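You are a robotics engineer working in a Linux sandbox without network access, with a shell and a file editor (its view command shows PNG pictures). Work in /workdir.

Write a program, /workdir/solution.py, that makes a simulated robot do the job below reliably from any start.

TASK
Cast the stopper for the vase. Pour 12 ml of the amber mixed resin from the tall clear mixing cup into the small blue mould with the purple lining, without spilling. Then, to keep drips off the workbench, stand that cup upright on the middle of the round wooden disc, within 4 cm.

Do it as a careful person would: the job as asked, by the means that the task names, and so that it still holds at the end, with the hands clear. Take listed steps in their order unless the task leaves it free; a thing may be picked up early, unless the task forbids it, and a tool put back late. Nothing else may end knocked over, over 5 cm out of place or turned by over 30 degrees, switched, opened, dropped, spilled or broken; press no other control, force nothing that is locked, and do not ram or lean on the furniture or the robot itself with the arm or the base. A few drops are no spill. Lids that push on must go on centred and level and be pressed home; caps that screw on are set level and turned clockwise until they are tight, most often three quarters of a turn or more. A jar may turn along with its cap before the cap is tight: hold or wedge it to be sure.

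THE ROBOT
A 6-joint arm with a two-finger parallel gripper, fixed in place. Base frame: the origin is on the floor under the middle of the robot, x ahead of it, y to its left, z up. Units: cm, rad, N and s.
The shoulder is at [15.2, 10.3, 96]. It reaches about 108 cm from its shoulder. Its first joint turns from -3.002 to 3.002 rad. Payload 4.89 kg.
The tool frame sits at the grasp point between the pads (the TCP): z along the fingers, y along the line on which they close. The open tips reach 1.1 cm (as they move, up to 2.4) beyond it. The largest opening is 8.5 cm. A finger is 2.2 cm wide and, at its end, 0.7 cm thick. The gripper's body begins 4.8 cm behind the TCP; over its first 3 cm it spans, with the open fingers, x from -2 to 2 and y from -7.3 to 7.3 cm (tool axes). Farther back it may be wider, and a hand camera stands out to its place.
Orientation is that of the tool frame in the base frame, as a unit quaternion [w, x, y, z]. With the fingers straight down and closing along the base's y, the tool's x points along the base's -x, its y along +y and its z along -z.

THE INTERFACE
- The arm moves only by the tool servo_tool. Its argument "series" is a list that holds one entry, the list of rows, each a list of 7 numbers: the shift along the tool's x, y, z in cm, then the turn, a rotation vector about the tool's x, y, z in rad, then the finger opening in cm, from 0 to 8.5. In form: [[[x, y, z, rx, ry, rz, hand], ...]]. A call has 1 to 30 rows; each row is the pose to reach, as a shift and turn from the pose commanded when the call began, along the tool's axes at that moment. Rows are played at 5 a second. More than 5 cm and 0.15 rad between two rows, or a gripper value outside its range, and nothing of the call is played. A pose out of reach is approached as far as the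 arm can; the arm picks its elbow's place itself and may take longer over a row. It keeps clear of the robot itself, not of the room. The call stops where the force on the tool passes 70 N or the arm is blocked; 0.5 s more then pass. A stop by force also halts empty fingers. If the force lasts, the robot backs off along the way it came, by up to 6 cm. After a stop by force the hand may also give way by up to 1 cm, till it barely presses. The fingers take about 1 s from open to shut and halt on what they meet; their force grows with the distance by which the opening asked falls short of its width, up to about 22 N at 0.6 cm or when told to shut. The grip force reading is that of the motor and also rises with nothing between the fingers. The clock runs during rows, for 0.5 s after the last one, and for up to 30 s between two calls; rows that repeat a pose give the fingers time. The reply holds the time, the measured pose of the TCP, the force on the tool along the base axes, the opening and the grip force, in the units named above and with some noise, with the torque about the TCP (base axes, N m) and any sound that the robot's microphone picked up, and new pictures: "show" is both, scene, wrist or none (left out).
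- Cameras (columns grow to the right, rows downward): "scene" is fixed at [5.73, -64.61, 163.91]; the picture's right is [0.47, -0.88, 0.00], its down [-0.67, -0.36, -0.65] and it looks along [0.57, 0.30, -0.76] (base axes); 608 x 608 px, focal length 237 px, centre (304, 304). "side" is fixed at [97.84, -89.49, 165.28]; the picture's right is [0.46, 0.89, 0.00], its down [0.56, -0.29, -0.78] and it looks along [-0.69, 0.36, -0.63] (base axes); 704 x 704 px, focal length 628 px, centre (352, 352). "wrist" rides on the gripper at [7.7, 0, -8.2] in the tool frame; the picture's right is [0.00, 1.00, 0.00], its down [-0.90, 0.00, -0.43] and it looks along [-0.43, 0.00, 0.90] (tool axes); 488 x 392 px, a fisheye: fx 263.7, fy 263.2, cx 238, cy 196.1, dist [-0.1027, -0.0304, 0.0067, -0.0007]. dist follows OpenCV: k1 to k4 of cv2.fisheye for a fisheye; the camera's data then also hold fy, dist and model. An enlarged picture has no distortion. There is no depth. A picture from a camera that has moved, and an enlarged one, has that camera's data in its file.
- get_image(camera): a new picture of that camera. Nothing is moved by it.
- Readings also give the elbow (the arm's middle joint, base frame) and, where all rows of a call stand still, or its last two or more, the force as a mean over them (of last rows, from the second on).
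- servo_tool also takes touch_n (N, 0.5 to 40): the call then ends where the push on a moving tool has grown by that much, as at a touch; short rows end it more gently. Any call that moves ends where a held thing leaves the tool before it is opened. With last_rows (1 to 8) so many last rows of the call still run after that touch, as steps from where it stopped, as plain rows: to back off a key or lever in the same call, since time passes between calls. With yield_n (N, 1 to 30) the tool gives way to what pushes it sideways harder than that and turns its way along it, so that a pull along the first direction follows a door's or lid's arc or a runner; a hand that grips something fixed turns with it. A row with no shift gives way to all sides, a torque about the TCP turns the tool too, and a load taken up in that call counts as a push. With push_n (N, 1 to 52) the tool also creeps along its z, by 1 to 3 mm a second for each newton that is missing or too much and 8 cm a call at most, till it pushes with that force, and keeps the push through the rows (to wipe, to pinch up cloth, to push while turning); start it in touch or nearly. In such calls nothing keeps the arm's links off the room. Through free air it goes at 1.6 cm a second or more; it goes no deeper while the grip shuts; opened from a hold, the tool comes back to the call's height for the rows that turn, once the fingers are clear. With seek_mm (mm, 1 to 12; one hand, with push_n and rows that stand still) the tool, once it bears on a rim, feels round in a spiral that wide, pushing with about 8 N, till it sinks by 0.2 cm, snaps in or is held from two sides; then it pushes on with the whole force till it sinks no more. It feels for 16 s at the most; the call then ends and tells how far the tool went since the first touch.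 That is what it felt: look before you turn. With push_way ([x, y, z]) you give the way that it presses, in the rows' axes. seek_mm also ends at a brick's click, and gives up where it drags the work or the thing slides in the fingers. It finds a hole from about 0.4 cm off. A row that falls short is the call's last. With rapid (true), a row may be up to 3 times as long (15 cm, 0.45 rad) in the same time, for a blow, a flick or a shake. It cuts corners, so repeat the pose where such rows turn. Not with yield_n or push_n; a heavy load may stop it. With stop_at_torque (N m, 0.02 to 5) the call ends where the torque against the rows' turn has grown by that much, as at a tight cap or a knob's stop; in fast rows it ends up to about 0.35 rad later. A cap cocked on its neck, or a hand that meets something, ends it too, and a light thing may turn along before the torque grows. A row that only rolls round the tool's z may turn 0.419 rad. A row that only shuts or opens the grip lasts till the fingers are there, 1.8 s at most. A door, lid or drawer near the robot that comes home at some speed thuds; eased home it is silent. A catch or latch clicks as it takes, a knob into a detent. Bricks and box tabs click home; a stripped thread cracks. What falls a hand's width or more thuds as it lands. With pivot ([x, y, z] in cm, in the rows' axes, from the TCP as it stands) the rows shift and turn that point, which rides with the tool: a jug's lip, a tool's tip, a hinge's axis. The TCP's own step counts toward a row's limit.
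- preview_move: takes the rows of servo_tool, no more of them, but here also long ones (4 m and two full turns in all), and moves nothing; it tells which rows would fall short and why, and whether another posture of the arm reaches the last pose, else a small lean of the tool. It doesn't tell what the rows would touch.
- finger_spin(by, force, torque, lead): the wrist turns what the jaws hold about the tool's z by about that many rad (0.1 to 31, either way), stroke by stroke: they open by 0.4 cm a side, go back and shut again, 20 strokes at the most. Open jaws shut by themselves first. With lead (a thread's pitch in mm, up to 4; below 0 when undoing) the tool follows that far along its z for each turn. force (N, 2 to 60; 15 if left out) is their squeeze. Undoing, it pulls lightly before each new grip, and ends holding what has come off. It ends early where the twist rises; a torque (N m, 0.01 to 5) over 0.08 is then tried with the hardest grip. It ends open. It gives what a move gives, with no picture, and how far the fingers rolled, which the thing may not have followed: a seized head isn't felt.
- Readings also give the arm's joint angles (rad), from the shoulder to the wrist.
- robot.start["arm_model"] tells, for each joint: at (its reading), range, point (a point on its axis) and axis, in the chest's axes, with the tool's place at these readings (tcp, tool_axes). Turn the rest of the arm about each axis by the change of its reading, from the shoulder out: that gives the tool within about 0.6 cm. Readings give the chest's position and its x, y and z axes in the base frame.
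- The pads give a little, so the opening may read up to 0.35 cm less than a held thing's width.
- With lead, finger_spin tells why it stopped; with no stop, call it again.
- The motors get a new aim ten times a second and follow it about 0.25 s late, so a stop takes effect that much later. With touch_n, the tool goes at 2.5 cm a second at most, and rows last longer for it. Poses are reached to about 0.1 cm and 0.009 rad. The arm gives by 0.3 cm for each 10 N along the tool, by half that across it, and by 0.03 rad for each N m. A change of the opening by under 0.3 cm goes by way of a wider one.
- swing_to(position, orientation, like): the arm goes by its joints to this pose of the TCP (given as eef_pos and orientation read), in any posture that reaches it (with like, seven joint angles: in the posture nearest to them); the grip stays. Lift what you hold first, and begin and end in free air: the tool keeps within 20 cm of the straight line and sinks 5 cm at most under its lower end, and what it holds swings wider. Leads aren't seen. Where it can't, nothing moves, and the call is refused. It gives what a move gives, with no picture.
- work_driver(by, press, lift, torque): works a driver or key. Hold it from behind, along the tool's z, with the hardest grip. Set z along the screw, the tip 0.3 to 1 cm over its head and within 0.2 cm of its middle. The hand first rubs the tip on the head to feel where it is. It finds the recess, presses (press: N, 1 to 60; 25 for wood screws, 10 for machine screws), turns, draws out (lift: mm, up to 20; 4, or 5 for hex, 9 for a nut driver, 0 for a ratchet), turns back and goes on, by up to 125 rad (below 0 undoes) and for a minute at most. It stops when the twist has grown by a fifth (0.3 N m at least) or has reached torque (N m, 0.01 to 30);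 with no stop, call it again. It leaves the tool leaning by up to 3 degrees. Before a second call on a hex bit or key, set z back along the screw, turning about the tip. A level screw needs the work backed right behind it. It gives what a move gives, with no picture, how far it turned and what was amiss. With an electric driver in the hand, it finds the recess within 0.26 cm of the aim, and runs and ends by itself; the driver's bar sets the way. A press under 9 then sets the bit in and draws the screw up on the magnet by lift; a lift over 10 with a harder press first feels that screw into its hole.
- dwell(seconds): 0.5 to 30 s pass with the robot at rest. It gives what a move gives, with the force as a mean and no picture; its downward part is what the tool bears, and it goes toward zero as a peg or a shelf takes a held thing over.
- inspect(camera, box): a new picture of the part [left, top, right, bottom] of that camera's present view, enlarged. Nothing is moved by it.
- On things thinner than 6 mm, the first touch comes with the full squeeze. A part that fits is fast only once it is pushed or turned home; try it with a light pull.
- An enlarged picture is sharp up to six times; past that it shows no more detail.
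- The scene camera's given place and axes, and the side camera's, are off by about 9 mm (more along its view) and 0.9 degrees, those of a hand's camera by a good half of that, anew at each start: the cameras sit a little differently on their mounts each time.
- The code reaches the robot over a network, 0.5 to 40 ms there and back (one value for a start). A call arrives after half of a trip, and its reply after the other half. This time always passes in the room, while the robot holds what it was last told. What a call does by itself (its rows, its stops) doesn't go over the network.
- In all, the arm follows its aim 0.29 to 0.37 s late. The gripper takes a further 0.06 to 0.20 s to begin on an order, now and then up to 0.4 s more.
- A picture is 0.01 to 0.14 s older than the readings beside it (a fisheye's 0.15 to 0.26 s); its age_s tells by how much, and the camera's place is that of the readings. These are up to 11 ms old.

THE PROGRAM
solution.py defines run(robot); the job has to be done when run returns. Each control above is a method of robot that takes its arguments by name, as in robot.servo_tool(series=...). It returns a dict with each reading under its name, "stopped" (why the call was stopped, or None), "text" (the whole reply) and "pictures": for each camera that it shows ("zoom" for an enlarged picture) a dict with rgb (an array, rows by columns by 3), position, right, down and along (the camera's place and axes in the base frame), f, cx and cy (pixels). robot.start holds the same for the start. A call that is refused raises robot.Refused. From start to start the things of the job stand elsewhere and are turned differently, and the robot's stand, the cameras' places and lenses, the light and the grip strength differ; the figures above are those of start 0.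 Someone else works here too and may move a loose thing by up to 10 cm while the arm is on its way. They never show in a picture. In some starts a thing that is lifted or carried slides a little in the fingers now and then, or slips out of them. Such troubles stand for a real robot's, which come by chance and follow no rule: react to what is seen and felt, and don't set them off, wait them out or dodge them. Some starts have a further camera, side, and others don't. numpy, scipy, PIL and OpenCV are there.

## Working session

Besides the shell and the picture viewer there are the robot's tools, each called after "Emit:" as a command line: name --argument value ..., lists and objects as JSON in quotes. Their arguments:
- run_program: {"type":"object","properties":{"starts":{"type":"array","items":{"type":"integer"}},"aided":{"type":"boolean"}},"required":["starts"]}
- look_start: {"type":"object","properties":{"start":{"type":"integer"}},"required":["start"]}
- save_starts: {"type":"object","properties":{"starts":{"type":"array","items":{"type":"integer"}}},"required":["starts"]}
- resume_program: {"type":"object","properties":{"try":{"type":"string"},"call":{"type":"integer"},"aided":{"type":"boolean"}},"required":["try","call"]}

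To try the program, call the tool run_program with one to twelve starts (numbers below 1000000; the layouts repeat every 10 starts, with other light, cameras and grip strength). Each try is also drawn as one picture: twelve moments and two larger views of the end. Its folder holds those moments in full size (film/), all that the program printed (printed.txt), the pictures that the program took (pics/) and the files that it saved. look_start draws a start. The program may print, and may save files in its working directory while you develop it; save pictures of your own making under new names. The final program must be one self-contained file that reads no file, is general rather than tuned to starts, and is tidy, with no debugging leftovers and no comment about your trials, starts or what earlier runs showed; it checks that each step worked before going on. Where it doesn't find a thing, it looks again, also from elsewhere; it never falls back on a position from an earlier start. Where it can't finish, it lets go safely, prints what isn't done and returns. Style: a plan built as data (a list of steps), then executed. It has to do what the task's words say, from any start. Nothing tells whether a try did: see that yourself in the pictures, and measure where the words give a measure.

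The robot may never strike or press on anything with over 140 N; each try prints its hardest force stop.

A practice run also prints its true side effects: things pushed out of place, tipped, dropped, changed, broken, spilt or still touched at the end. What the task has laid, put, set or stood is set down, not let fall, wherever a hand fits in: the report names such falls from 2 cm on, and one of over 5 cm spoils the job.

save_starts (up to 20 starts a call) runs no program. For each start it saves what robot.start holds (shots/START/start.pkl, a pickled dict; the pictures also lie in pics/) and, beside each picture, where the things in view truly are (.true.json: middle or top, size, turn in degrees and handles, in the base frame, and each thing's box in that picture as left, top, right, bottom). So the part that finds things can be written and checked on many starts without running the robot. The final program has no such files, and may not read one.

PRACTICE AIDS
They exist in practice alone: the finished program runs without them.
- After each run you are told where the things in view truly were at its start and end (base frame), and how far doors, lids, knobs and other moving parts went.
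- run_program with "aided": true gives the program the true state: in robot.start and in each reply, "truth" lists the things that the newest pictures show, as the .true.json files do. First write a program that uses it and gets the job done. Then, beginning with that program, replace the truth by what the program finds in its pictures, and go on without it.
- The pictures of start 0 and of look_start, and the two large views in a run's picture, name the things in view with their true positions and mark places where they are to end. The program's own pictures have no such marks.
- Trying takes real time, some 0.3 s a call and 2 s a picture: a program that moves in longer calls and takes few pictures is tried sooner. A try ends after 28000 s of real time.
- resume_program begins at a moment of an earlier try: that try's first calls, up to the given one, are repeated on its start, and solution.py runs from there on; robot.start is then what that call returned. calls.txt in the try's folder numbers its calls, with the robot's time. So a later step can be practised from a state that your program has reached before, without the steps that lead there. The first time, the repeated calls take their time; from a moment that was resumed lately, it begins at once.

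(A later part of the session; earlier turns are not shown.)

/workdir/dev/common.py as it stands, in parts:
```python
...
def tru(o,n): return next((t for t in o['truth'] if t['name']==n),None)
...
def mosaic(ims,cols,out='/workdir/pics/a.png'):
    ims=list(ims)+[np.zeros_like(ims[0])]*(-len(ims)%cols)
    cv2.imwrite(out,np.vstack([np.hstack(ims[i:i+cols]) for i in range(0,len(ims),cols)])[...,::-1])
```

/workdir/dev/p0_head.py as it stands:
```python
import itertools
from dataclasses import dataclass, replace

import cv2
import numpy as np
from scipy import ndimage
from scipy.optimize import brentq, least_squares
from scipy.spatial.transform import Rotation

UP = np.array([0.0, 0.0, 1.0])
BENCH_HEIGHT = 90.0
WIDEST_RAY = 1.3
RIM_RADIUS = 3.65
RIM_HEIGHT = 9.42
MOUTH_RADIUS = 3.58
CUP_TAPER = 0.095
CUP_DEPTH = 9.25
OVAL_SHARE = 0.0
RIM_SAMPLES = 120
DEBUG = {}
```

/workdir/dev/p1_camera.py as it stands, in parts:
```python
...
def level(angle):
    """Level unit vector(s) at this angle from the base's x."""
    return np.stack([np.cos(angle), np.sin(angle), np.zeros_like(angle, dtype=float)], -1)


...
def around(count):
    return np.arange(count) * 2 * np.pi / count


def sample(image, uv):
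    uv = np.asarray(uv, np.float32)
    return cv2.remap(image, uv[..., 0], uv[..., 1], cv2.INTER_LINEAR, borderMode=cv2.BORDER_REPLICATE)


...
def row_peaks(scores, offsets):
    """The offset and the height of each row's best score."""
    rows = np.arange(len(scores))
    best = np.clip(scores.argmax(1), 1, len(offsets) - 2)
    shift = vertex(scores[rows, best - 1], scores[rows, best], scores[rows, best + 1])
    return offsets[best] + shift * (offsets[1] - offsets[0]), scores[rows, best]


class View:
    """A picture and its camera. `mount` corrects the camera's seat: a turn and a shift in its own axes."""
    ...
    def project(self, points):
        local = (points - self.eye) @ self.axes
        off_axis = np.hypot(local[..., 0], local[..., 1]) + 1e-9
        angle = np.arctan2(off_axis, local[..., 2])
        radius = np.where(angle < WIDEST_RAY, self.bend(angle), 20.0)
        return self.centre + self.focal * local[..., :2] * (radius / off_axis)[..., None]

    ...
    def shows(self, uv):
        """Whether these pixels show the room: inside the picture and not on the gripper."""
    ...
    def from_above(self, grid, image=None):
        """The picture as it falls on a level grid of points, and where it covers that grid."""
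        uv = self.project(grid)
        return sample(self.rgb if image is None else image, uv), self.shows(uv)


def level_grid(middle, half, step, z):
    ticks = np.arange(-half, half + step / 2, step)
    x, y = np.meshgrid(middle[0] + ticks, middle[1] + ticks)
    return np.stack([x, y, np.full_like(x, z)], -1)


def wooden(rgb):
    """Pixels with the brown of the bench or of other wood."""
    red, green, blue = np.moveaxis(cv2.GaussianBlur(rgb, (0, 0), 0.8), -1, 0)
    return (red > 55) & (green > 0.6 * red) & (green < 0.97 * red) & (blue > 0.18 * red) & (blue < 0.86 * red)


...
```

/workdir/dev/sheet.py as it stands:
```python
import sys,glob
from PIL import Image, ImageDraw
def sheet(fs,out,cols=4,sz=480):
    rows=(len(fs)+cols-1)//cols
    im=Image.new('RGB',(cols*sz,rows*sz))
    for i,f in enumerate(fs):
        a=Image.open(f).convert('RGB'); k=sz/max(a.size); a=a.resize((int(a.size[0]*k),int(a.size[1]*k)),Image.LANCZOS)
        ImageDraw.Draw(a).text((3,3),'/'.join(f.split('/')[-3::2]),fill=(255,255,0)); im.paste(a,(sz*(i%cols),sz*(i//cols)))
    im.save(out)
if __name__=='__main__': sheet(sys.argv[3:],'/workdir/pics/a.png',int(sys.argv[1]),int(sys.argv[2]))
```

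View /workdir/pics/a.png

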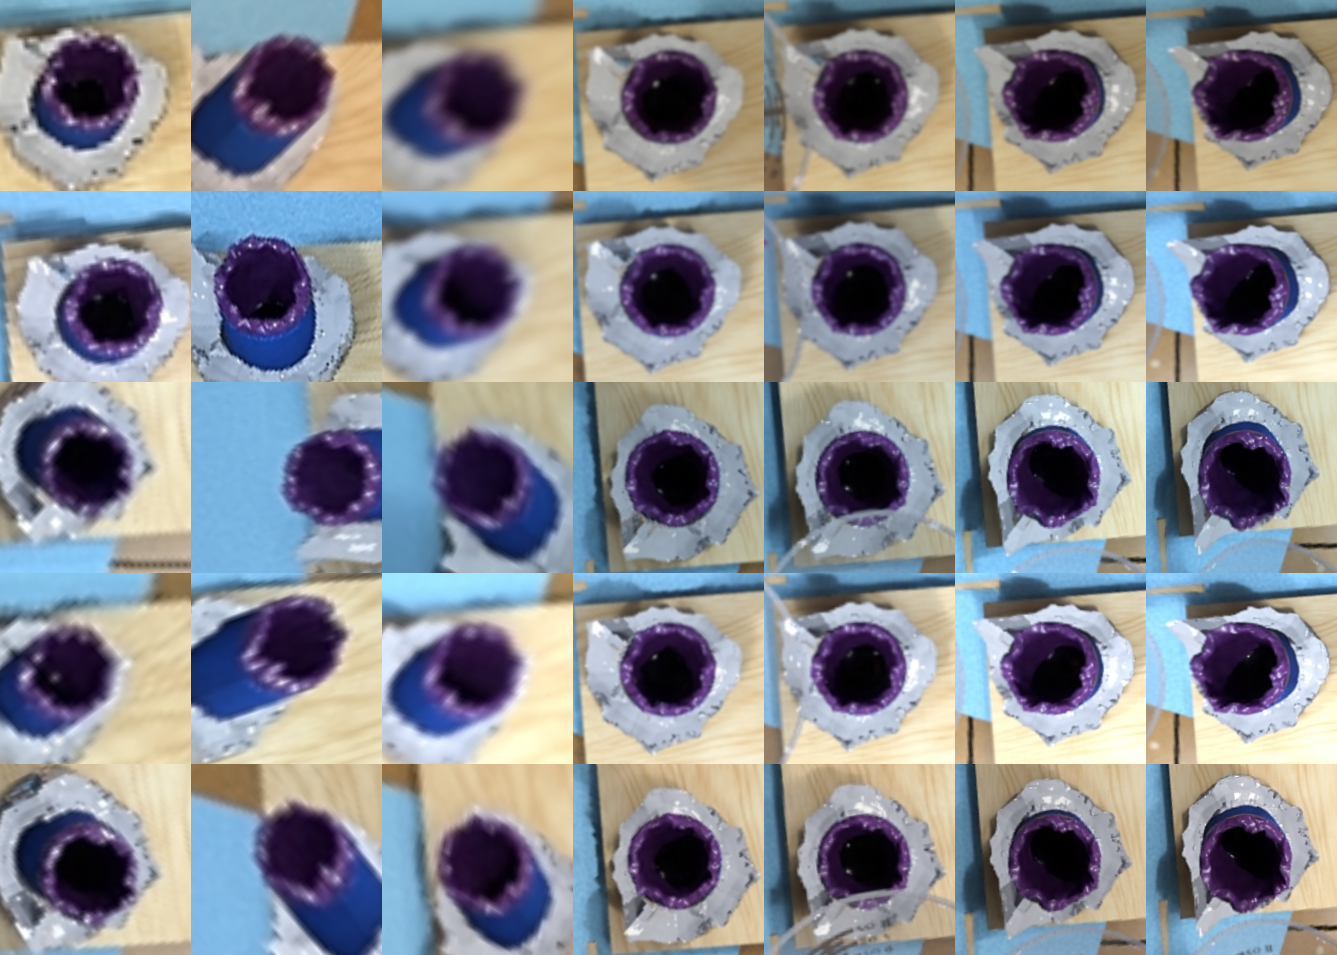

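```bash
cd /workdir && cat > dev/p3_find.py <<'E'
# ---------------------------------------------------------------- finding things

def round_kernel(radius):
    ticks = np.arange(-int(radius), int(radius) + 1)
    return (np.hypot(*np.meshgrid(ticks, ticks)) <= radius).astype(np.float32)


def share(mask, radius):
    """The share of the mask within this many pixels of each pixel."""
    kernel = round_kernel(radius)
    return cv2.filter2D(mask.astype(np.float32), -1, kernel / kernel.sum(), borderType=cv2.BORDER_CONSTANT)


def peaks(score, grid, least, apart):
    """The grid's points at which the score peaks over `least`, the best first."""
    found = (score > least) & (score == ndimage.maximum_filter(score, apart))
    spots = []
    for spot in grid[found][np.argsort(-score[found])][:200]:
        if all(np.linalg.norm(spot - other) > 2 for other in spots):
            spots.append(spot)
    return spots


def fit_circle(points, middle, radius, scale):
    """The middle and the radius of the circle through most of these points, and how many lie on it."""
    def misses(circle):
        return np.linalg.norm(points[:, :2] - circle[:2], axis=1) - circle[2]

    circle = least_squares(misses, [middle[0], middle[1], radius], loss="cauchy", f_scale=scale).x
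    return np.append(circle[:2], middle[2]), circle[2], int((np.abs(misses(circle)) < 2 * scale).sum())


def lining(rgb):
    """Pixels with the purple of the mould's lining, and those as dark as its hollow."""
    red, green, blue = np.moveaxis(cv2.GaussianBlur(rgb, (0, 0), 0.7), -1, 0)
    purple = (green < 0.8 * np.minimum(red, blue) - 3) & (red > 0.5 * blue) & (red < 1.6 * blue)
    return purple, (green < 26) & (red < 70) & (blue < red + 32)


def mould_spots(view, grid):
    """Places on a level grid where the view shows a mould-sized purple top with a dark hollow."""
    step = grid[0, 1, 0] - grid[0, 0, 0]
    purple, dark = lining(view.rgb)
    flat, seen = view.from_above(grid, np.dstack([purple, dark, view.rgb[..., 1] > 75]).astype(np.float32))
    purple, dark, light = np.moveaxis(flat * seen[..., None], -1, 0)
    top, radius = np.maximum(purple, dark), MOULD_RADIUS / step
    score = 2 * share(top, radius) - 2.25 * share(top, 1.5 * radius)
    likely = (share(purple, radius) > 0.25) & (share(dark, 0.5 * radius) > 0.3) & (share(light, 2 * radius) > 0.25)
    return peaks(score * likely, grid, 0.4, int(radius))


def fit_mould(view, near, reach):
    """The middle of the mould's top near a place, at that place's height, and how wide it looks there; or None."""
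    purple, dark = lining(view.rgb)
    top = cv2.GaussianBlur((purple | dark).astype(np.float32), (0, 0), 0.7)
    angles, radii = around(72), np.arange(0.65, 1.4, 0.015) * MOULD_RADIUS
    for spot in mould_spots(view, level_grid(near, reach + 2 * MOULD_RADIUS, 0.2, near[2])):
        spokes = sample(top, view.project(spot + level(angles)[:, None] * radii[:, None]))
        spokes = np.maximum.accumulate(spokes[:, ::-1], axis=1)
        edge = radii[0] + spokes.sum(1) * (radii[1] - radii[0])
        middle, radius, count = fit_circle(spot + level(angles) * edge[:, None], spot, MOULD_RADIUS, 0.12)
        if count > 0.6 * len(angles) and abs(radius / MOULD_RADIUS - 1) < 0.2:
            return middle, radius
    return None


def resin_spots(view, grid):
    """Places on a level grid where the view shows an amber patch as wide as the cup's floor."""
    step = grid[0, 1, 0] - grid[0, 0, 0]
    top, seen = view.from_above(grid)
    red, green, blue = np.moveaxis(top + 1, -1, 0)
    depth = np.clip((red - blue) / red, 0, 1) * ((green > 0.42 * red) & (green < 0.85 * red) & (red > 50) & seen)
    return peaks(share(depth, 2.2 / step) - np.median(depth[depth > 0]) if depth.any() else depth, grid, 0.08, int(4 / step))


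def fit_disc(view, near, reach):
    """The middle of the wooden disc's top near a place, at that place's height; or None."""
    step, angles = 0.25, around(120)
    grid = level_grid(near, reach + DISC_RADIUS + 1, step, near[2])
    top, seen = view.from_above(grid)
    shade = cv2.GaussianBlur(np.log(top + 20), (0, 0), 1.0)
    slopes = np.stack([cv2.Sobel(shade, -1, 1, 0), cv2.Sobel(shade, -1, 0, 1)]) / 8
    xx, yy, xy = ((slopes[i] * slopes[j]).sum(-1) * seen for i, j in ((0, 0), (1, 1), (0, 1)))
    strength = xx + yy + 0.02 ** 2
    ticks = np.arange(-DISC_RADIUS - 1, DISC_RADIUS + 1.01, step)
    x, y = np.meshgrid(ticks, ticks)
    ring = np.exp(-0.5 * ((np.hypot(x, y) - DISC_RADIUS) / 0.25) ** 2)
    bearing = 2 * np.arctan2(y, x)
    score = (cv2.filter2D((xx - yy) / strength, -1, ring * np.cos(bearing), borderType=cv2.BORDER_CONSTANT)
             + cv2.filter2D(2 * xy / strength, -1, ring * np.sin(bearing), borderType=cv2.BORDER_CONSTANT)) / ring.sum()
    wood = share(wooden(top) & seen, 0.9 * DISC_RADIUS / step) / (share(seen, 0.9 * DISC_RADIUS / step) + 0.01)
    DEBUG['disc'] = [(float(score[tuple(np.rint((p - grid[0, 0])[1::-1] / step).astype(int))]), p) for p in peaks(score * (wood > 0.55), grid, 0.05, 20)[:2]]
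    radii = DISC_RADIUS + np.arange(-0.8, 0.81, 0.05)
    for spot in peaks(score * (wood > 0.55), grid, 0.25, 20):
        uv = view.project(spot + level(angles)[:, None] * radii[:, None])
        rise = ndimage.gaussian_filter1d(sample(np.log(view.rgb + 20), uv), 2.5, axis=1, order=1)
        edge, _ = row_peaks(np.linalg.norm(rise, axis=2) - 0.3 * rise.sum(2), radii)
        points = (spot + level(angles) * edge[:, None])[view.shows(uv).all(1)]
        middle, radius, count = fit_circle(points, spot, DISC_RADIUS, 0.1)
        DEBUG['dq'] = (radius, count)
        if count > 0.35 * len(angles):
            return middle
    return None


E
cat >> dev/p0_head.py <<'E'
MOULD_RADIUS = 2.35
MOULD_HEIGHT = 5.0
DISC_RADIUS = 11.0
DISC_HEIGHT = 1.8
E
cat > dev/t_find.py <<'E'
exec(open('/workdir/dev/common.py').read())
for s in range(20):
    o=pickle.load(open(f'/workdir/shots/{s}/start.pkl','rb'))
    T=[]
    for cam in o['pictures']: T+=json.load(open(f'/workdir/shots/{s}/pics/000_{cam}.true.json'))['things']
    def pos(n):
        c=[np.array(t.get('centre',t.get('top'))) for t in T if t['name']==n]; return c
    m=pos('silicone mould')[0]; d=pos('round table top')[0]; c=min(pos('mixing cup'),key=lambda p:np.linalg.norm(p-m))
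    for cam in ('scene','side','wrist'):
        v=View(o['pictures'][cam]); t0=time.time()
        M=mould_spots(v,level_grid([6,0],115,0.4,95))
        C=resin_spots(v,level_grid([6,0],115,0.4,91.2))
        DEBUG.clear()
        D=fit_disc(v,np.array([6,0,91.8]),105)
        e=lambda L,p:[round(float(np.linalg.norm((q-p)[:2])),1) for q in L[:4]]
        print(s,cam,v.rgb.shape[0],int(v.focal[0]),'M',e(M,m),'C',e(C,c),len(C),'D',None if D is None else e([D],d),[round(a,2) for a,b in DEBUG['disc']],np.round(DEBUG.get('dq',0),1),round(time.time()-t0,1))
E
python3 dev/t_find.py
```

```text
0 scene 608 236 M [1.2] C [1.9, 30.6, 32.3, 41.8] 4 D [1.7] [0.68, 0.38] [ 10.7 111. ] 0.7
0 side 704 627 M [1.1] C [12.3, 2.9, 50.6] 3 D [2.1] [0.83, 0.35] [ 10.7 117. ] 0.5
0 wrist 392 263 M [0.1] C [88.1, 86.4, 63.6, 75.9] 9 D [45.5] [0.36, 0.32] [11.1 55. ] 0.5
1 scene 608 264 M [1.0] C [0.5, 41.2, 68.9] 3 D [1.0] [0.77, 0.38] [ 10.8 114. ] 0.5
1 side 704 715 M [0.3] C [0.4, 24.6, 30.6] 3 D [0.7] [0.82, 0.43] [ 11.1 113. ] 0.5
1 wrist 392 263 M [0.1] C [0.9, 26.7, 35.9, 30.6] 6 D [1.3] [0.83, 0.45] [ 11.2 118. ] 0.5
2 scene 608 246 M [] C [2.6, 27.3, 23.9, 78.2] 16 D [2.9] [0.73, 0.38] [ 10.7 105. ] 0.5
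2 side 704 614 M [1.3] C [0.1, 39.8, 24.5, 52.1] 10 D [1.2] [0.77, 0.38] [ 11. 111.] 0.5
2 wrist 392 263 M [] C [1.0, 41.5] 2 D [105.4] [0.27, 0.27] [10.6 52. ] 0.6
3 scene 608 238 M [0.9] C [1.1] 1 D [1.0] [0.81, 0.44] [ 10.8 120. ] 0.6
3 side 704 715 M [1.5] C [0.8, 25.0, 62.8, 38.9] 5 D [2.1] [0.79, 0.43] [ 10.8 107. ] 0.6
3 wrist 392 263 M [1.2] C [] 0 D [1.2] [0.69, 0.36] [10.9 79. ] 0.6
4 scene 608 299 M [2.0] C [2.0, 90.6, 33.8, 37.3] 9 D [1.9] [0.76, 0.41] [ 10.9 118. ] 0.6
4 side 704 691 M [1.5] C [18.4, 0.9, 23.5, 48.9] 4 D [1.4] [0.9, 0.38] [ 11.1 118. ] 0.6
4 wrist 392 263 M [0.3] C [0.4, 32.2, 72.3, 48.9] 5 D [0.5] [0.45, 0.33] [10.8 56. ] 0.6
5 scene 608 245 M [] C [0.9, 17.9, 23.9, 75.1] 4 D [1.7] [0.63, 0.49] [11.3 90. ] 0.7
5 side 704 641 M [0.6] C [23.5, 0.7, 36.8, 46.7] 4 D [0.9] [0.93, 0.37] [ 11.1 120. ] 0.6
5 wrist 392 263 M [0.7] C [1.2, 34.1] 2 D [57.6] [0.44, 0.39] [10.7 51. ] 0.5
6 scene 608 248 M [1.1] C [1.5] 1 D [1.4] [0.89, 0.38] [ 11. 120.] 0.5
6 side 704 633 M [1.2] C [81.4, 79.0, 2.2] 3 D [1.3] [0.92, 0.43] [ 11. 120.] 0.5
6 wrist 392 263 M [0.6] C [0.1, 73.4, 75.6, 64.4] 13 D [42.8] [0.31, 0.3] [11.1 48. ] 0.5
7 scene 608 278 M [0.8] C [0.7, 38.9] 2 D [0.9] [0.8, 0.4] [10.6 96. ] 0.5
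7 side 704 629 M [1.2] C [1.4, 25.7, 24.5] 3 D [1.0] [0.92, 0.45] [ 11. 117.] 0.5
7 wrist 392 263 M [0.5] C [77.7, 72.4, 1.2, 66.0] 13 D [45.4] [0.35, 0.3] [10.8 48. ] 0.5
8 scene 608 236 M [] C [2.3, 20.5, 38.3, 75.4] 7 D [0.5] [0.69, 0.33] [10.8 93. ] 0.5
8 side 704 613 M [1.3] C [21.2, 2.1, 51.6] 3 D [0.8] [0.9, 0.4] [ 10.9 120. ] 0.5
8 wrist 392 263 M [1.4] C [36.8, 78.4, 3.4, 82.4] 4 D [46.9] [0.27, 0.27] [11.2 45. ] 0.5
9 scene 608 275 M [0.5] C [0.8] 1 D [0.3] [0.77, 0.47] [ 10.9 112. ] 0.5
9 side 704 655 M [1.7] C [21.6, 2.8, 27.6, 33.3] 4 D [1.9] [0.8, 0.36] [ 10.7 120. ] 0.5
9 wrist 392 263 M [0.5] C [1.6] 1 D [1.0] [0.88, 0.46] [ 11.2 103. ] 0.6
10 scene 608 243 M [1.9] C [1.5] 1 D [1.5] [0.86, 0.33] [ 10.9 120. ] 0.5
10 side 704 599 M [1.1] C [1.3, 26.8, 13.6] 3 D [1.0] [0.79, 0.38] [ 10.9 110. ] 0.5
10 wrist 392 263 M [] C [40.6, 44.3, 30.7, 25.9] 6 D [1.8] [0.4, 0.35] [10.4 47. ] 0.5
11 scene 608 245 M [0.4] C [0.6] 1 D [0.7] [0.84, 0.34] [ 11. 112.] 0.5
11 side 704 967 M [0.8] C [23.5, 29.2, 1.2, 72.3] 14 D [1.4] [0.82, 0.51] [ 10.8 119. ] 0.5
11 wrist 392 263 M [0.8] C [1.3, 24.9] 2 D [0.9] [0.6, 0.37] [10.8 77. ] 0.5
12 scene 608 262 M [2.4] C [2.2, 26.3, 81.3, 41.3] 9 D [1.5] [0.7, 0.39] [11.4 92. ] 0.5
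12 side 704 626 M [0.7] C [26.9, 1.6] 2 D [1.0] [0.92, 0.46] [ 11.1 120. ] 0.5
12 wrist 392 263 M [1.4] C [0.9, 27.7, 42.1] 3 D [2.1] [0.66, 0.35] [10.9 77. ] 0.5
13 scene 608 223 M [0.7] C [0.9] 1 D [1.1] [0.91, 0.39] [ 11. 120.] 0.5
13 side 704 967 M [1.0] C [1.2, 20.2, 47.0, 55.1] 15 D [1.0] [0.91, 0.48] [ 11. 120.] 0.5
13 wrist 392 263 M [] C [3.2] 1 D [67.3] [0.32, 0.27] [11.2 50. ] 0.5
14 scene 608 233 M [1.7] C [1.8, 29.5, 51.6, 28.9] 7 D [1.5] [0.87, 0.43] [ 11. 120.] 0.5
14 side 704 628 M [0.6] C [1.0, 16.0, 29.0] 3 D [0.9] [0.84, 0.44] [ 10.9 116. ] 0.6
14 wrist 392 263 M [] C [42.0, 46.1, 44.9, 32.9] 6 D [1.1] [0.47, 0.29] [10.7 58. ] 0.6
15 scene 608 255 M [1.7] C [35.0, 27.5, 31.9, 2.7] 20 D [2.7] [0.8, 0.5] [ 11.3 101. ] 0.6
15 side 704 582 M [1.7] C [1.8] 1 D [0.8] [0.91, 0.43] [ 10.9 120. ] 0.6
15 wrist 392 263 M [0.3] C [25.2, 1.5, 36.2, 66.3] 4 D [0.3] [0.94, 0.44] [ 11. 117.] 0.6
16 scene 608 309 M [1.2] C [1.0, 41.6] 2 D [1.0] [0.84, 0.41] [ 10.9 119. ] 0.6
16 side 704 925 M [1.3] C [2.5, 25.9, 38.7] 3 D [2.2] [0.92, 0.35] [ 11.2 120. ] 0.5
16 wrist 392 263 M [2.1] C [0.6, 24.5, 36.8, 45.1] 6 D [2.0] [0.47, 0.37] [10.6 65. ] 0.5
17 scene 608 220 M [1.2] C [0.9, 29.9, 38.5, 24.2] 7 D [1.2] [0.79, 0.47] [ 10.7 110. ] 0.6
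17 side 704 624 M [1.0] C [1.6] 1 D [0.7] [0.8, 0.42] [ 10.8 108. ] 0.6
17 wrist 392 263 M [] C [0.5, 23.9, 36.1, 47.3] 5 D [43.3] [0.26, 0.26] [11. 44.] 0.6
18 scene 608 287 M [] C [86.5, 2.5, 16.5, 22.4] 27 D [2.1] [0.7, 0.38] [ 10.7 103. ] 0.5
18 side 704 603 M [0.6] C [23.5, 62.9, 53.7, 0.2] 4 D [1.3] [0.87, 0.49] [ 11.1 118. ] 0.5
18 wrist 392 263 M [1.3] C [0.4, 79.1, 37.4] 3 D [62.8] [0.37, 0.35] [10.5 46. ] 0.6
19 scene 608 243 M [1.0] C [1.2, 38.1, 38.5] 3 D [2.1] [0.79, 0.37] [ 10.7 106. ] 0.6
19 side 704 902 M [0.3] C [25.2] 1 D [0.8] [0.8, 0.46] [ 10.8 114. ] 0.6
19 wrist 392 263 M [0.6] C [0.7, 29.7, 36.0, 23.4] 7 D [0.4] [0.63, 0.41] [11. 73.] 0.6
```

```bash
cd /workdir && sed -i "s/^    radii = DISC_RADIUS + np.arange(-0.8/    DEBUG.update(score=score, top=top, wood=wood)\n&/" dev/p3_find.py && cat > dev/t_find2.py <<'E'
exec(open('/workdir/dev/common.py').read())
ims=[]
for s,cam in ((15,'scene'),(5,'wrist'),(11,'side')):
    o=pickle.load(open(f'/workdir/shots/{s}/start.pkl','rb'))
    v=View(o['pictures'][cam]); D=fit_disc(v,np.array([6,0,91.8]),105)
    print(DEBUG['disc'])
    a=np.clip(DEBUG['score']*300+60,0,255).astype(np.uint8)
    ims+=[cv2.resize(DEBUG['top'].astype(np.uint8),(450,450),interpolation=cv2.INTER_AREA),cv2.resize(np.dstack([a]*3),(450,450))]
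mosaic(ims[::2]+ims[1::2],3)
E
python3 dev/t_find2.py
```

```text
[(0.8046810523176773, array([96. ,  8. , 91.8])), (0.49957922053792686, array([37.5, 12. , 91.8]))]
[(0.4351906336210743, array([37.75, 13.5 , 91.8 ])), (0.39335140004511443, array([37.75, 72.25, 91.8 ]))]
[(0.8217913154224369, array([ 24.5, -78.5,  91.8])), (0.514043812281764, array([ 14.25, -31.5 ,  91.8 ]))]
```

View /workdir/pics/a.png

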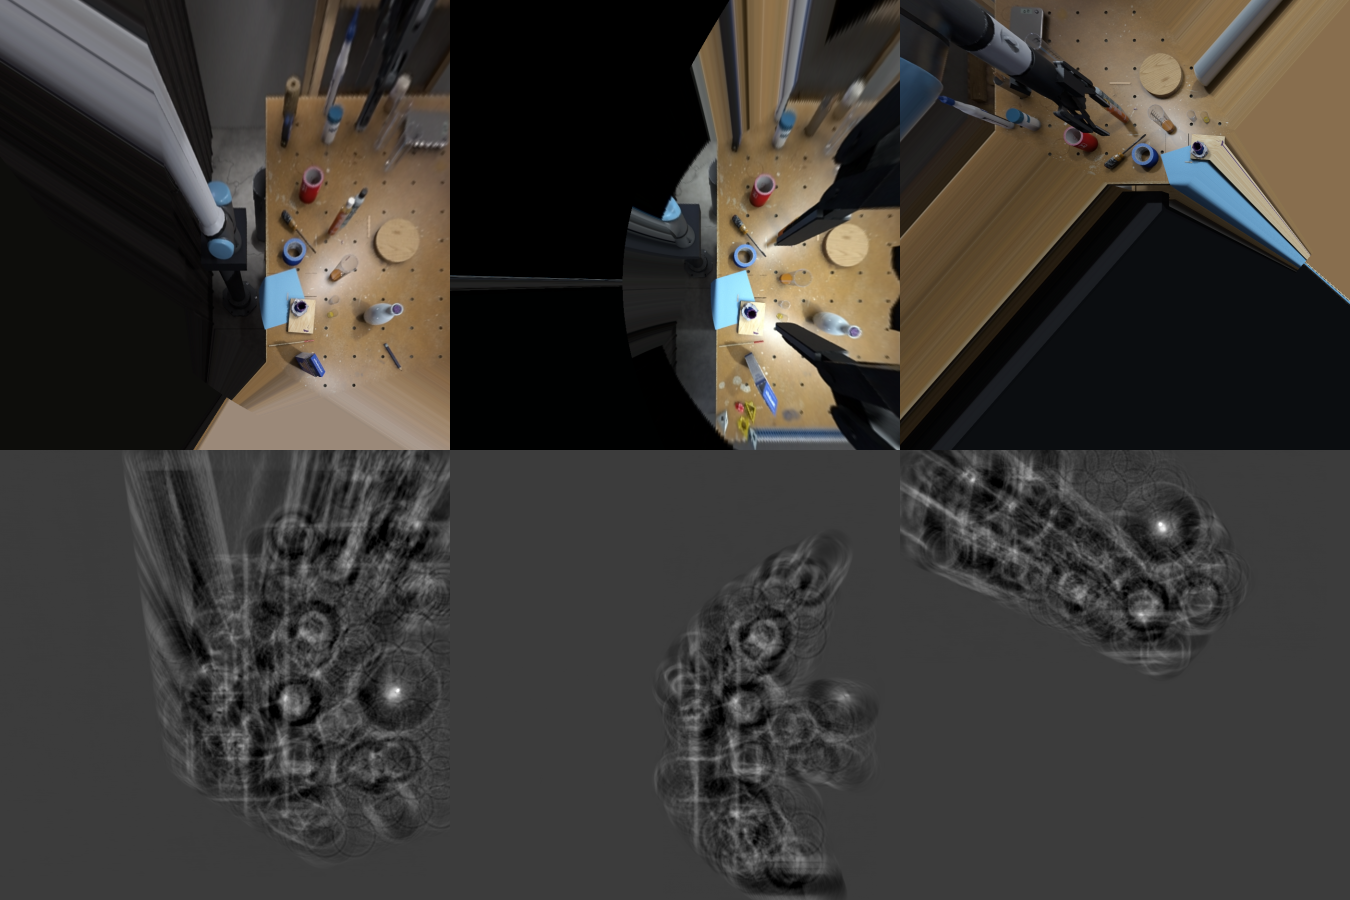

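```bash
cd /workdir && python3 - <<'E'
s=open('dev/p3_find.py').read()
i=s.index("    wood = share(wooden(top)")
s=s[:i]+'''    radii, inside = DISC_RADIUS + np.arange(-0.8, 0.81, 0.05), DISC_RADIUS - np.arange(1.0, 3.0, 0.25)
    for spot in peaks(score, grid, 0.2, 20)[:6]:
        uv = view.project(spot + level(angles)[:, None] * radii[:, None])
        rise = ndimage.gaussian_filter1d(sample(np.log(view.rgb + 20), uv), 2.5, axis=1, order=1)
        edge, _ = row_peaks(np.linalg.norm(rise, axis=2) - 0.3 * rise.sum(2), radii)
        border, shown = sample(view.rgb, view.project(spot + level(angles)[:, None] * inside[:, None])), view.shows(uv).all(1)
        even = np.abs(np.log((border + 20) / (np.median(border[shown], axis=(0, 1)) + 20))).max(2) < 0.2
        plain = shown & ((even & wooden(border)).mean(1) > 0.8)
        middle, radius, count = fit_circle((spot + level(angles) * edge[:, None])[plain], spot, DISC_RADIUS, 0.12)
        DEBUG.setdefault('dq', []).append((round(radius, 1), count, int(shown.sum())))
        if count > max(0.35 * len(angles), 0.6 * shown.sum()):
            return middle
    return None


'''
s=s.replace('''    circle = least_squares(misses, [middle''','''    if len(points) < 3:
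        return middle, radius, 0
    circle = least_squares(misses, [middle''')
open('dev/p3_find.py','w').write(s)
s=open('dev/t_find.py').read()
i=s.index("        print(s,cam")
s=s[:i]+"        print(s,cam[:2],None if D is None else e([D],d)[0],[q[1:] for q in DEBUG.get('dq',[])][:3],end=' | ')\n    print()\n"
open('dev/t_find.py','w').write(s)
E
python3 dev/t_find.py; cat > dev/t_find3.py <<'E'
exec(open('/workdir/dev/common.py').read())
cal=pickle.load(open('/workdir/dev/cal5.pkl','rb'))
for s in (20,21,22,23,25):
    L=dict(pickle.load(open(f'/workdir/runs/005_start{s}/log.pkl','rb')))
    m=np.array(tru(L['start'],'silicone mould')['centre']); m[2]=95
    d=np.array(tru(L['start'],'round table top')['centre']); d[2]=91.8
    c=np.array(tru(L['start'],'mixing cup')['centre'])
    V=lambda tag:View(L[tag]['pictures']['wrist'],cal[s][0])
    for tag in ('survey','mould','cupview','near','tilt35','tilt55','tilt62'):
        r=fit_mould(V(tag),m+[3,2,0],12)
        print(tag,None if r is None else np.append((r[0]-m)[:2],r[1]),end=' ')
    print()
    for tag in ('survey','cupview','discnear','dischover','clear'):
        DEBUG.clear(); r=fit_disc(V(tag),d+[3,2,0],12)
        print(tag,None if r is None else (r-d)[:2],[q[1:] for q in DEBUG.get('dq',[])][:1],end=' ')
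    v=V('survey'); print('\n',[round(float(np.linalg.norm((q-c)[:2])),1) for q in resin_spots(v,level_grid(v.eye,45,0.3,91.2))])
E
python3 dev/t_find3.py
```

```text
0 sc 1.7 [(113, 120)] | 0 si 2.1 [(117, 120)] | 0 wr None [(0, 120), (23, 120), (12, 65)] | 
1 sc 1.0 [(115, 120)] | 1 si 0.7 [(114, 120)] | 1 wr 1.3 [(119, 120)] | 
2 sc 2.9 [(109, 120)] | 2 si 1.2 [(111, 120)] | 2 wr None [(0, 120), (0, 116), (0, 120)] | 
3 sc 1.0 [(120, 120)] | 3 si 2.1 [(109, 120)] | 3 wr 1.2 [(81, 88)] | 
4 sc 1.9 [(118, 120)] | 4 si 1.4 [(118, 120)] | 4 wr 0.5 [(56, 57)] | 
5 sc 1.7 [(96, 120)] | 5 si 0.9 [(120, 120)] | 5 wr None [(20, 120), (21, 120), (21, 120)] | 
6 sc 1.4 [(120, 120)] | 6 si 1.3 [(120, 120)] | 6 wr None [(0, 120), (22, 120), (0, 120)] | 
7 sc 0.9 [(99, 120)] | 7 si 1.0 [(117, 120)] | 7 wr None [(30, 93), (0, 120), (0, 111)] | 
8 sc 0.5 [(104, 120)] | 8 si 0.8 [(119, 120)] | 8 wr None [(0, 108), (33, 100), (27, 84)] | 
9 sc 0.3 [(113, 120)] | 9 si 1.9 [(119, 120)] | 9 wr 1.0 [(107, 120)] | 
10 sc 1.5 [(120, 120)] | 10 si 1.0 [(109, 120)] | 10 wr 1.8 [(47, 47)] | 
11 sc 0.6 [(113, 120)] | 11 si 1.4 [(120, 120)] | 11 wr 0.9 [(77, 77)] | 
12 sc 1.4 [(95, 120)] | 12 si 1.0 [(120, 120)] | 12 wr 2.1 [(78, 83)] | 
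13 sc 1.1 [(120, 120)] | 13 si 1.0 [(120, 120)] | 13 wr None [(34, 120), (8, 37), (0, 47)] | 
14 sc 1.5 [(120, 120)] | 14 si 0.9 [(114, 120)] | 14 wr 1.1 [(58, 58)] | 
15 sc 2.7 [(107, 120)] | 15 si 0.8 [(120, 120)] | 15 wr 0.3 [(118, 120)] | 
16 sc 1.0 [(119, 120)] | 16 si 2.2 [(120, 120)] | 16 wr 2.0 [(67, 69)] | 
17 sc 1.1 [(113, 120)] | 17 si 0.7 [(109, 120)] | 17 wr None [(0, 120), (0, 69), (0, 54)] | 
18 sc 2.1 [(110, 120)] | 18 si 1.3 [(119, 120)] | 18 wr None [(16, 101), (15, 117), (0, 120)] | 
19 sc 2.1 [(109, 120)] | 19 si 0.8 [(114, 120)] | 19 wr 0.4 [(77, 78)] | 
survey [-0.26 -0.14  2.01] mould [ 0.05 -0.09  2.26] cupview None near [-0.12 -0.07  2.21] tilt35 [ 0.09 -0.05  2.26] tilt55 [ 0.14 -0.01  2.3 ] tilt62 [ 0.2  -0.02  2.29] 
survey [-0.03  0.06] [(116, 120)] cupview [-0.07  0.04] [(84, 88)] discnear [-0.03  0.01] [(89, 120)] dischover None [(33, 80)] clear None [(42, 43)] 
 [0.3, 15.7, 29.5, 27.4, 13.7, 30.6, 27.8, 29.9, 27.6, 20.9, 13.7, 24.4, 36.6, 38.5, 26.2, 9.1]
survey [-0.33 -0.23  1.98] mould [ 0.01 -0.24  2.2 ] cupview None near [-0.17 -0.15  2.13] tilt35 [-0.   -0.17  2.19] tilt55 [ 0.03 -0.16  2.24] tilt62 [ 0.07 -0.14  2.23] 
survey [ 0.05 -0.01] [(120, 120)] cupview [0.13 0.1 ] [(87, 90)] discnear [-0.1  -0.11] [(101, 120)] dischover None [(16, 63)] clear None [(39, 39)] 
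 [0.3, 33.3]
survey [ 0.29 -0.04  1.95] mould [ 0.2  -0.    2.24] cupview None near [0.18 0.01 2.09] tilt35 [0.14 0.18 2.09] tilt55 [0.14 0.04 2.26] tilt62 [0.16 0.02 2.27] 
survey [-0.03  0.17] [(110, 115)] cupview [-0.09  0.22] [(78, 85)] discnear [ 0.04 -0.01] [(101, 120)] dischover None [(45, 91)] clear None [(41, 42)] 
 [0.3]
survey [-0.21 -0.12  2.04] mould [ 0.   -0.07  2.27] cupview None near [-0.17  0.01  2.19] tilt35 [-0.   -0.01  2.26] tilt55 [0.06 0.   2.28] tilt62 [ 0.06 -0.02  2.28] 
survey [-0.03  0.18] [(120, 120)] cupview [0.01 0.21] [(67, 67)] discnear [-0.12  0.02] [(103, 120)] dischover None [(17, 61)] clear None [(35, 35)] 
 [0.3]
survey [ 0.38 -0.35  2.18] mould [ 0.3  -0.07  2.3 ] cupview None near [ 0.25 -0.19  2.18] tilt35 [ 0.22 -0.01  2.24] tilt55 [ 0.2  -0.07  2.3 ] tilt62 [ 0.2  -0.06  2.3 ] 
survey [-0.05  0.16] [(120, 120)] cupview [-0.2   0.28] [(59, 61)] discnear [ 0.06 -0.09] [(88, 120)] dischover None [(10, 93)] clear None [(37, 38)] 
 [0.3, 26.1, 43.7, 15.9, 22.0, 22.3, 33.1, 15.8, 33.4, 32.3, 10.6, 26.3]
```

```bash
cd /workdir && python3 - <<'E'
import pickle,numpy as np
L=dict(pickle.load(open('runs/005_start20/log.pkl','rb')))
o=L['liftz']; print({k:v for k,v in o.items() if k not in('pictures','truth')})
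print({k:(v if k!='rgb' else v.shape) for k,v in o['pictures']['zoom'].items()})
o=L['lift']; print({k:(v if k!='rgb' else v.shape) for k,v in o['pictures']['wrist'].items()})
o=L['down']; print({k:v for k,v in o.items() if k not in('pictures','truth')})
print(L['start']['arm_model']); print([k for k in L['start']])
print({c:(p['rgb'].shape,p['f']) for c,p in L['start']['pictures'].items()})
print(tru(L['start'],'mixing cup'),tru(L['start'],'silicone mould'),tru(L['start'],'round table top'))
E
ls runs/005_start20 runs/005_start20/film; python3 dev/sheet.py 3 440 $(ls runs/005_start20/pics/*zoom.png runs/005_start23/pics/*zoom.png runs/005_start21/pics/*zoom.png)
```

```text
{'stopped': None, '1.14 times; it has an f, cx and cy of its own': ''}
{'position': array([ 24.59, -56.54, 123.42]), 'right': array([-3.705e-01, -9.289e-01,  4.000e-04]), 'down': array([-0.8757,  0.3491, -0.3335]), 'along': array([ 0.3096, -0.1239, -0.9427]), 'f': 301.0, 'cx': 243.8, 'cy': 72.6, 'age_s': 0.248, 'rgb': (488, 488, 3)}
{'position': array([ 24.59, -56.54, 123.42]), 'right': array([-3.705e-01, -9.289e-01,  4.000e-04]), 'down': array([-0.8757,  0.3491, -0.3336]), 'along': array([ 0.3096, -0.1239, -0.9427]), 'f': 263.7, 'cx': 238.0, 'cy': 196.1, 'fy': 263.2, 'dist': array([-0.1027, -0.0304,  0.0067, -0.0007]), 'model': 'fisheye', 'age_s': 0.241, 'rgb': (392, 488, 3)}
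{'stopped': "stopped in row 12: the force on the tool changed by as much as was asked; the commanded pose now lies on the row's line, as far along as the tool got", 'clock': 67.3, 'eef_pos': [31.18, -82.61, 99.1], 'orientation': [0.154, 0.844, -0.376, 0.351], 'contact_force': [0.0, 0.0, -0.3], 'moment': [0.01, 0.0, -0.04], 'width': 6.9, 'finger_force': 19.4, 'joint angles': [-1.567, 0.698, 0.0, 1.358, 2.695, 1.077, 2.578], 'elbow': [6.8, -27.15, 128.79], "joints allow a turn about the tool's z of": [0.349, -5.585], 'chest position': [-0.01, 0.0, 96.01], 'chest axes': [[1.0, 0.0, 0.0], [0.0, 1.0, 0.0], [0.0, 0.0, 1.0]], 'stopped in row 12': "the force on the tool changed by as much as was asked; the commanded pose now lies on the row's line, as far along as the tool got"}
{'at': [-1.73486, -0.13107, 0.0, 1.52367, 1.3926, 1.57097, -1.73486], 'range': [[-2.96706, 2.96706], [-1.65806, 1.95477], [0.0, 0.0], [0.03491, 2.86234], [-1.15192, 4.76475], [-2.96706, 2.96706], [-3.05433, 3.05433]], 'point': [[6.0, 0.0, 0.0], [19.61, -2.25, 0.0], [19.61, -2.25, 0.0], [7.6, 5.37, 42.14], [1.3, -32.69, 49.08], [13.83, -34.77, 49.08], [12.19, -44.63, 39.08]], 'axis': [[0.0, 0.0, 1.0], [0.9866, -0.1633, 0.0], [0.0, 0.0, 0.0], [0.9866, -0.1633, 0.0], [-0.9866, 0.1633, 0.0], [0.1633, 0.9866, 0.0], [-0.0002, 0.0001, -1.0]], 'slides': [False, False, False, False, False, False, False], 'tcp': [12.19, -44.63, 24.88], 'tool_axes': [[-1.0, 0.0, 0.0002], [0.0, 1.0, 0.0001], [-0.0002, 0.0001, -1.0]]}
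['stopped', 'clock', 'eef_pos', 'orientation', 'contact_force', 'moment', 'width', 'finger_force', 'joint angles', 'elbow', 'chest position', 'chest axes', 'truth', 'pictures', 'arm_model']
{'scene': ((608, 608, 3), 244.7), 'wrist': ((392, 488, 3), 263.7), 'side': ((704, 704, 3), 916.8)}
runs/005_start20:
calls.txt
film
film.png
log.pkl
pics
printed.txt
solution.py

runs/005_start20/film:
00_0s.png
01_6s.png
02_14s.png
03_21s.png
04_27s.png
05_35s.png
06_42s.png
07_50s.png
08_56s.png
09_61s.png
10_67s.png
11_72s.pngTraceback (most recent call last):
  File "<stdin>", line 9, in <module>
NameError: name 'tru' is not defined. Did you mean: 'True'?
```

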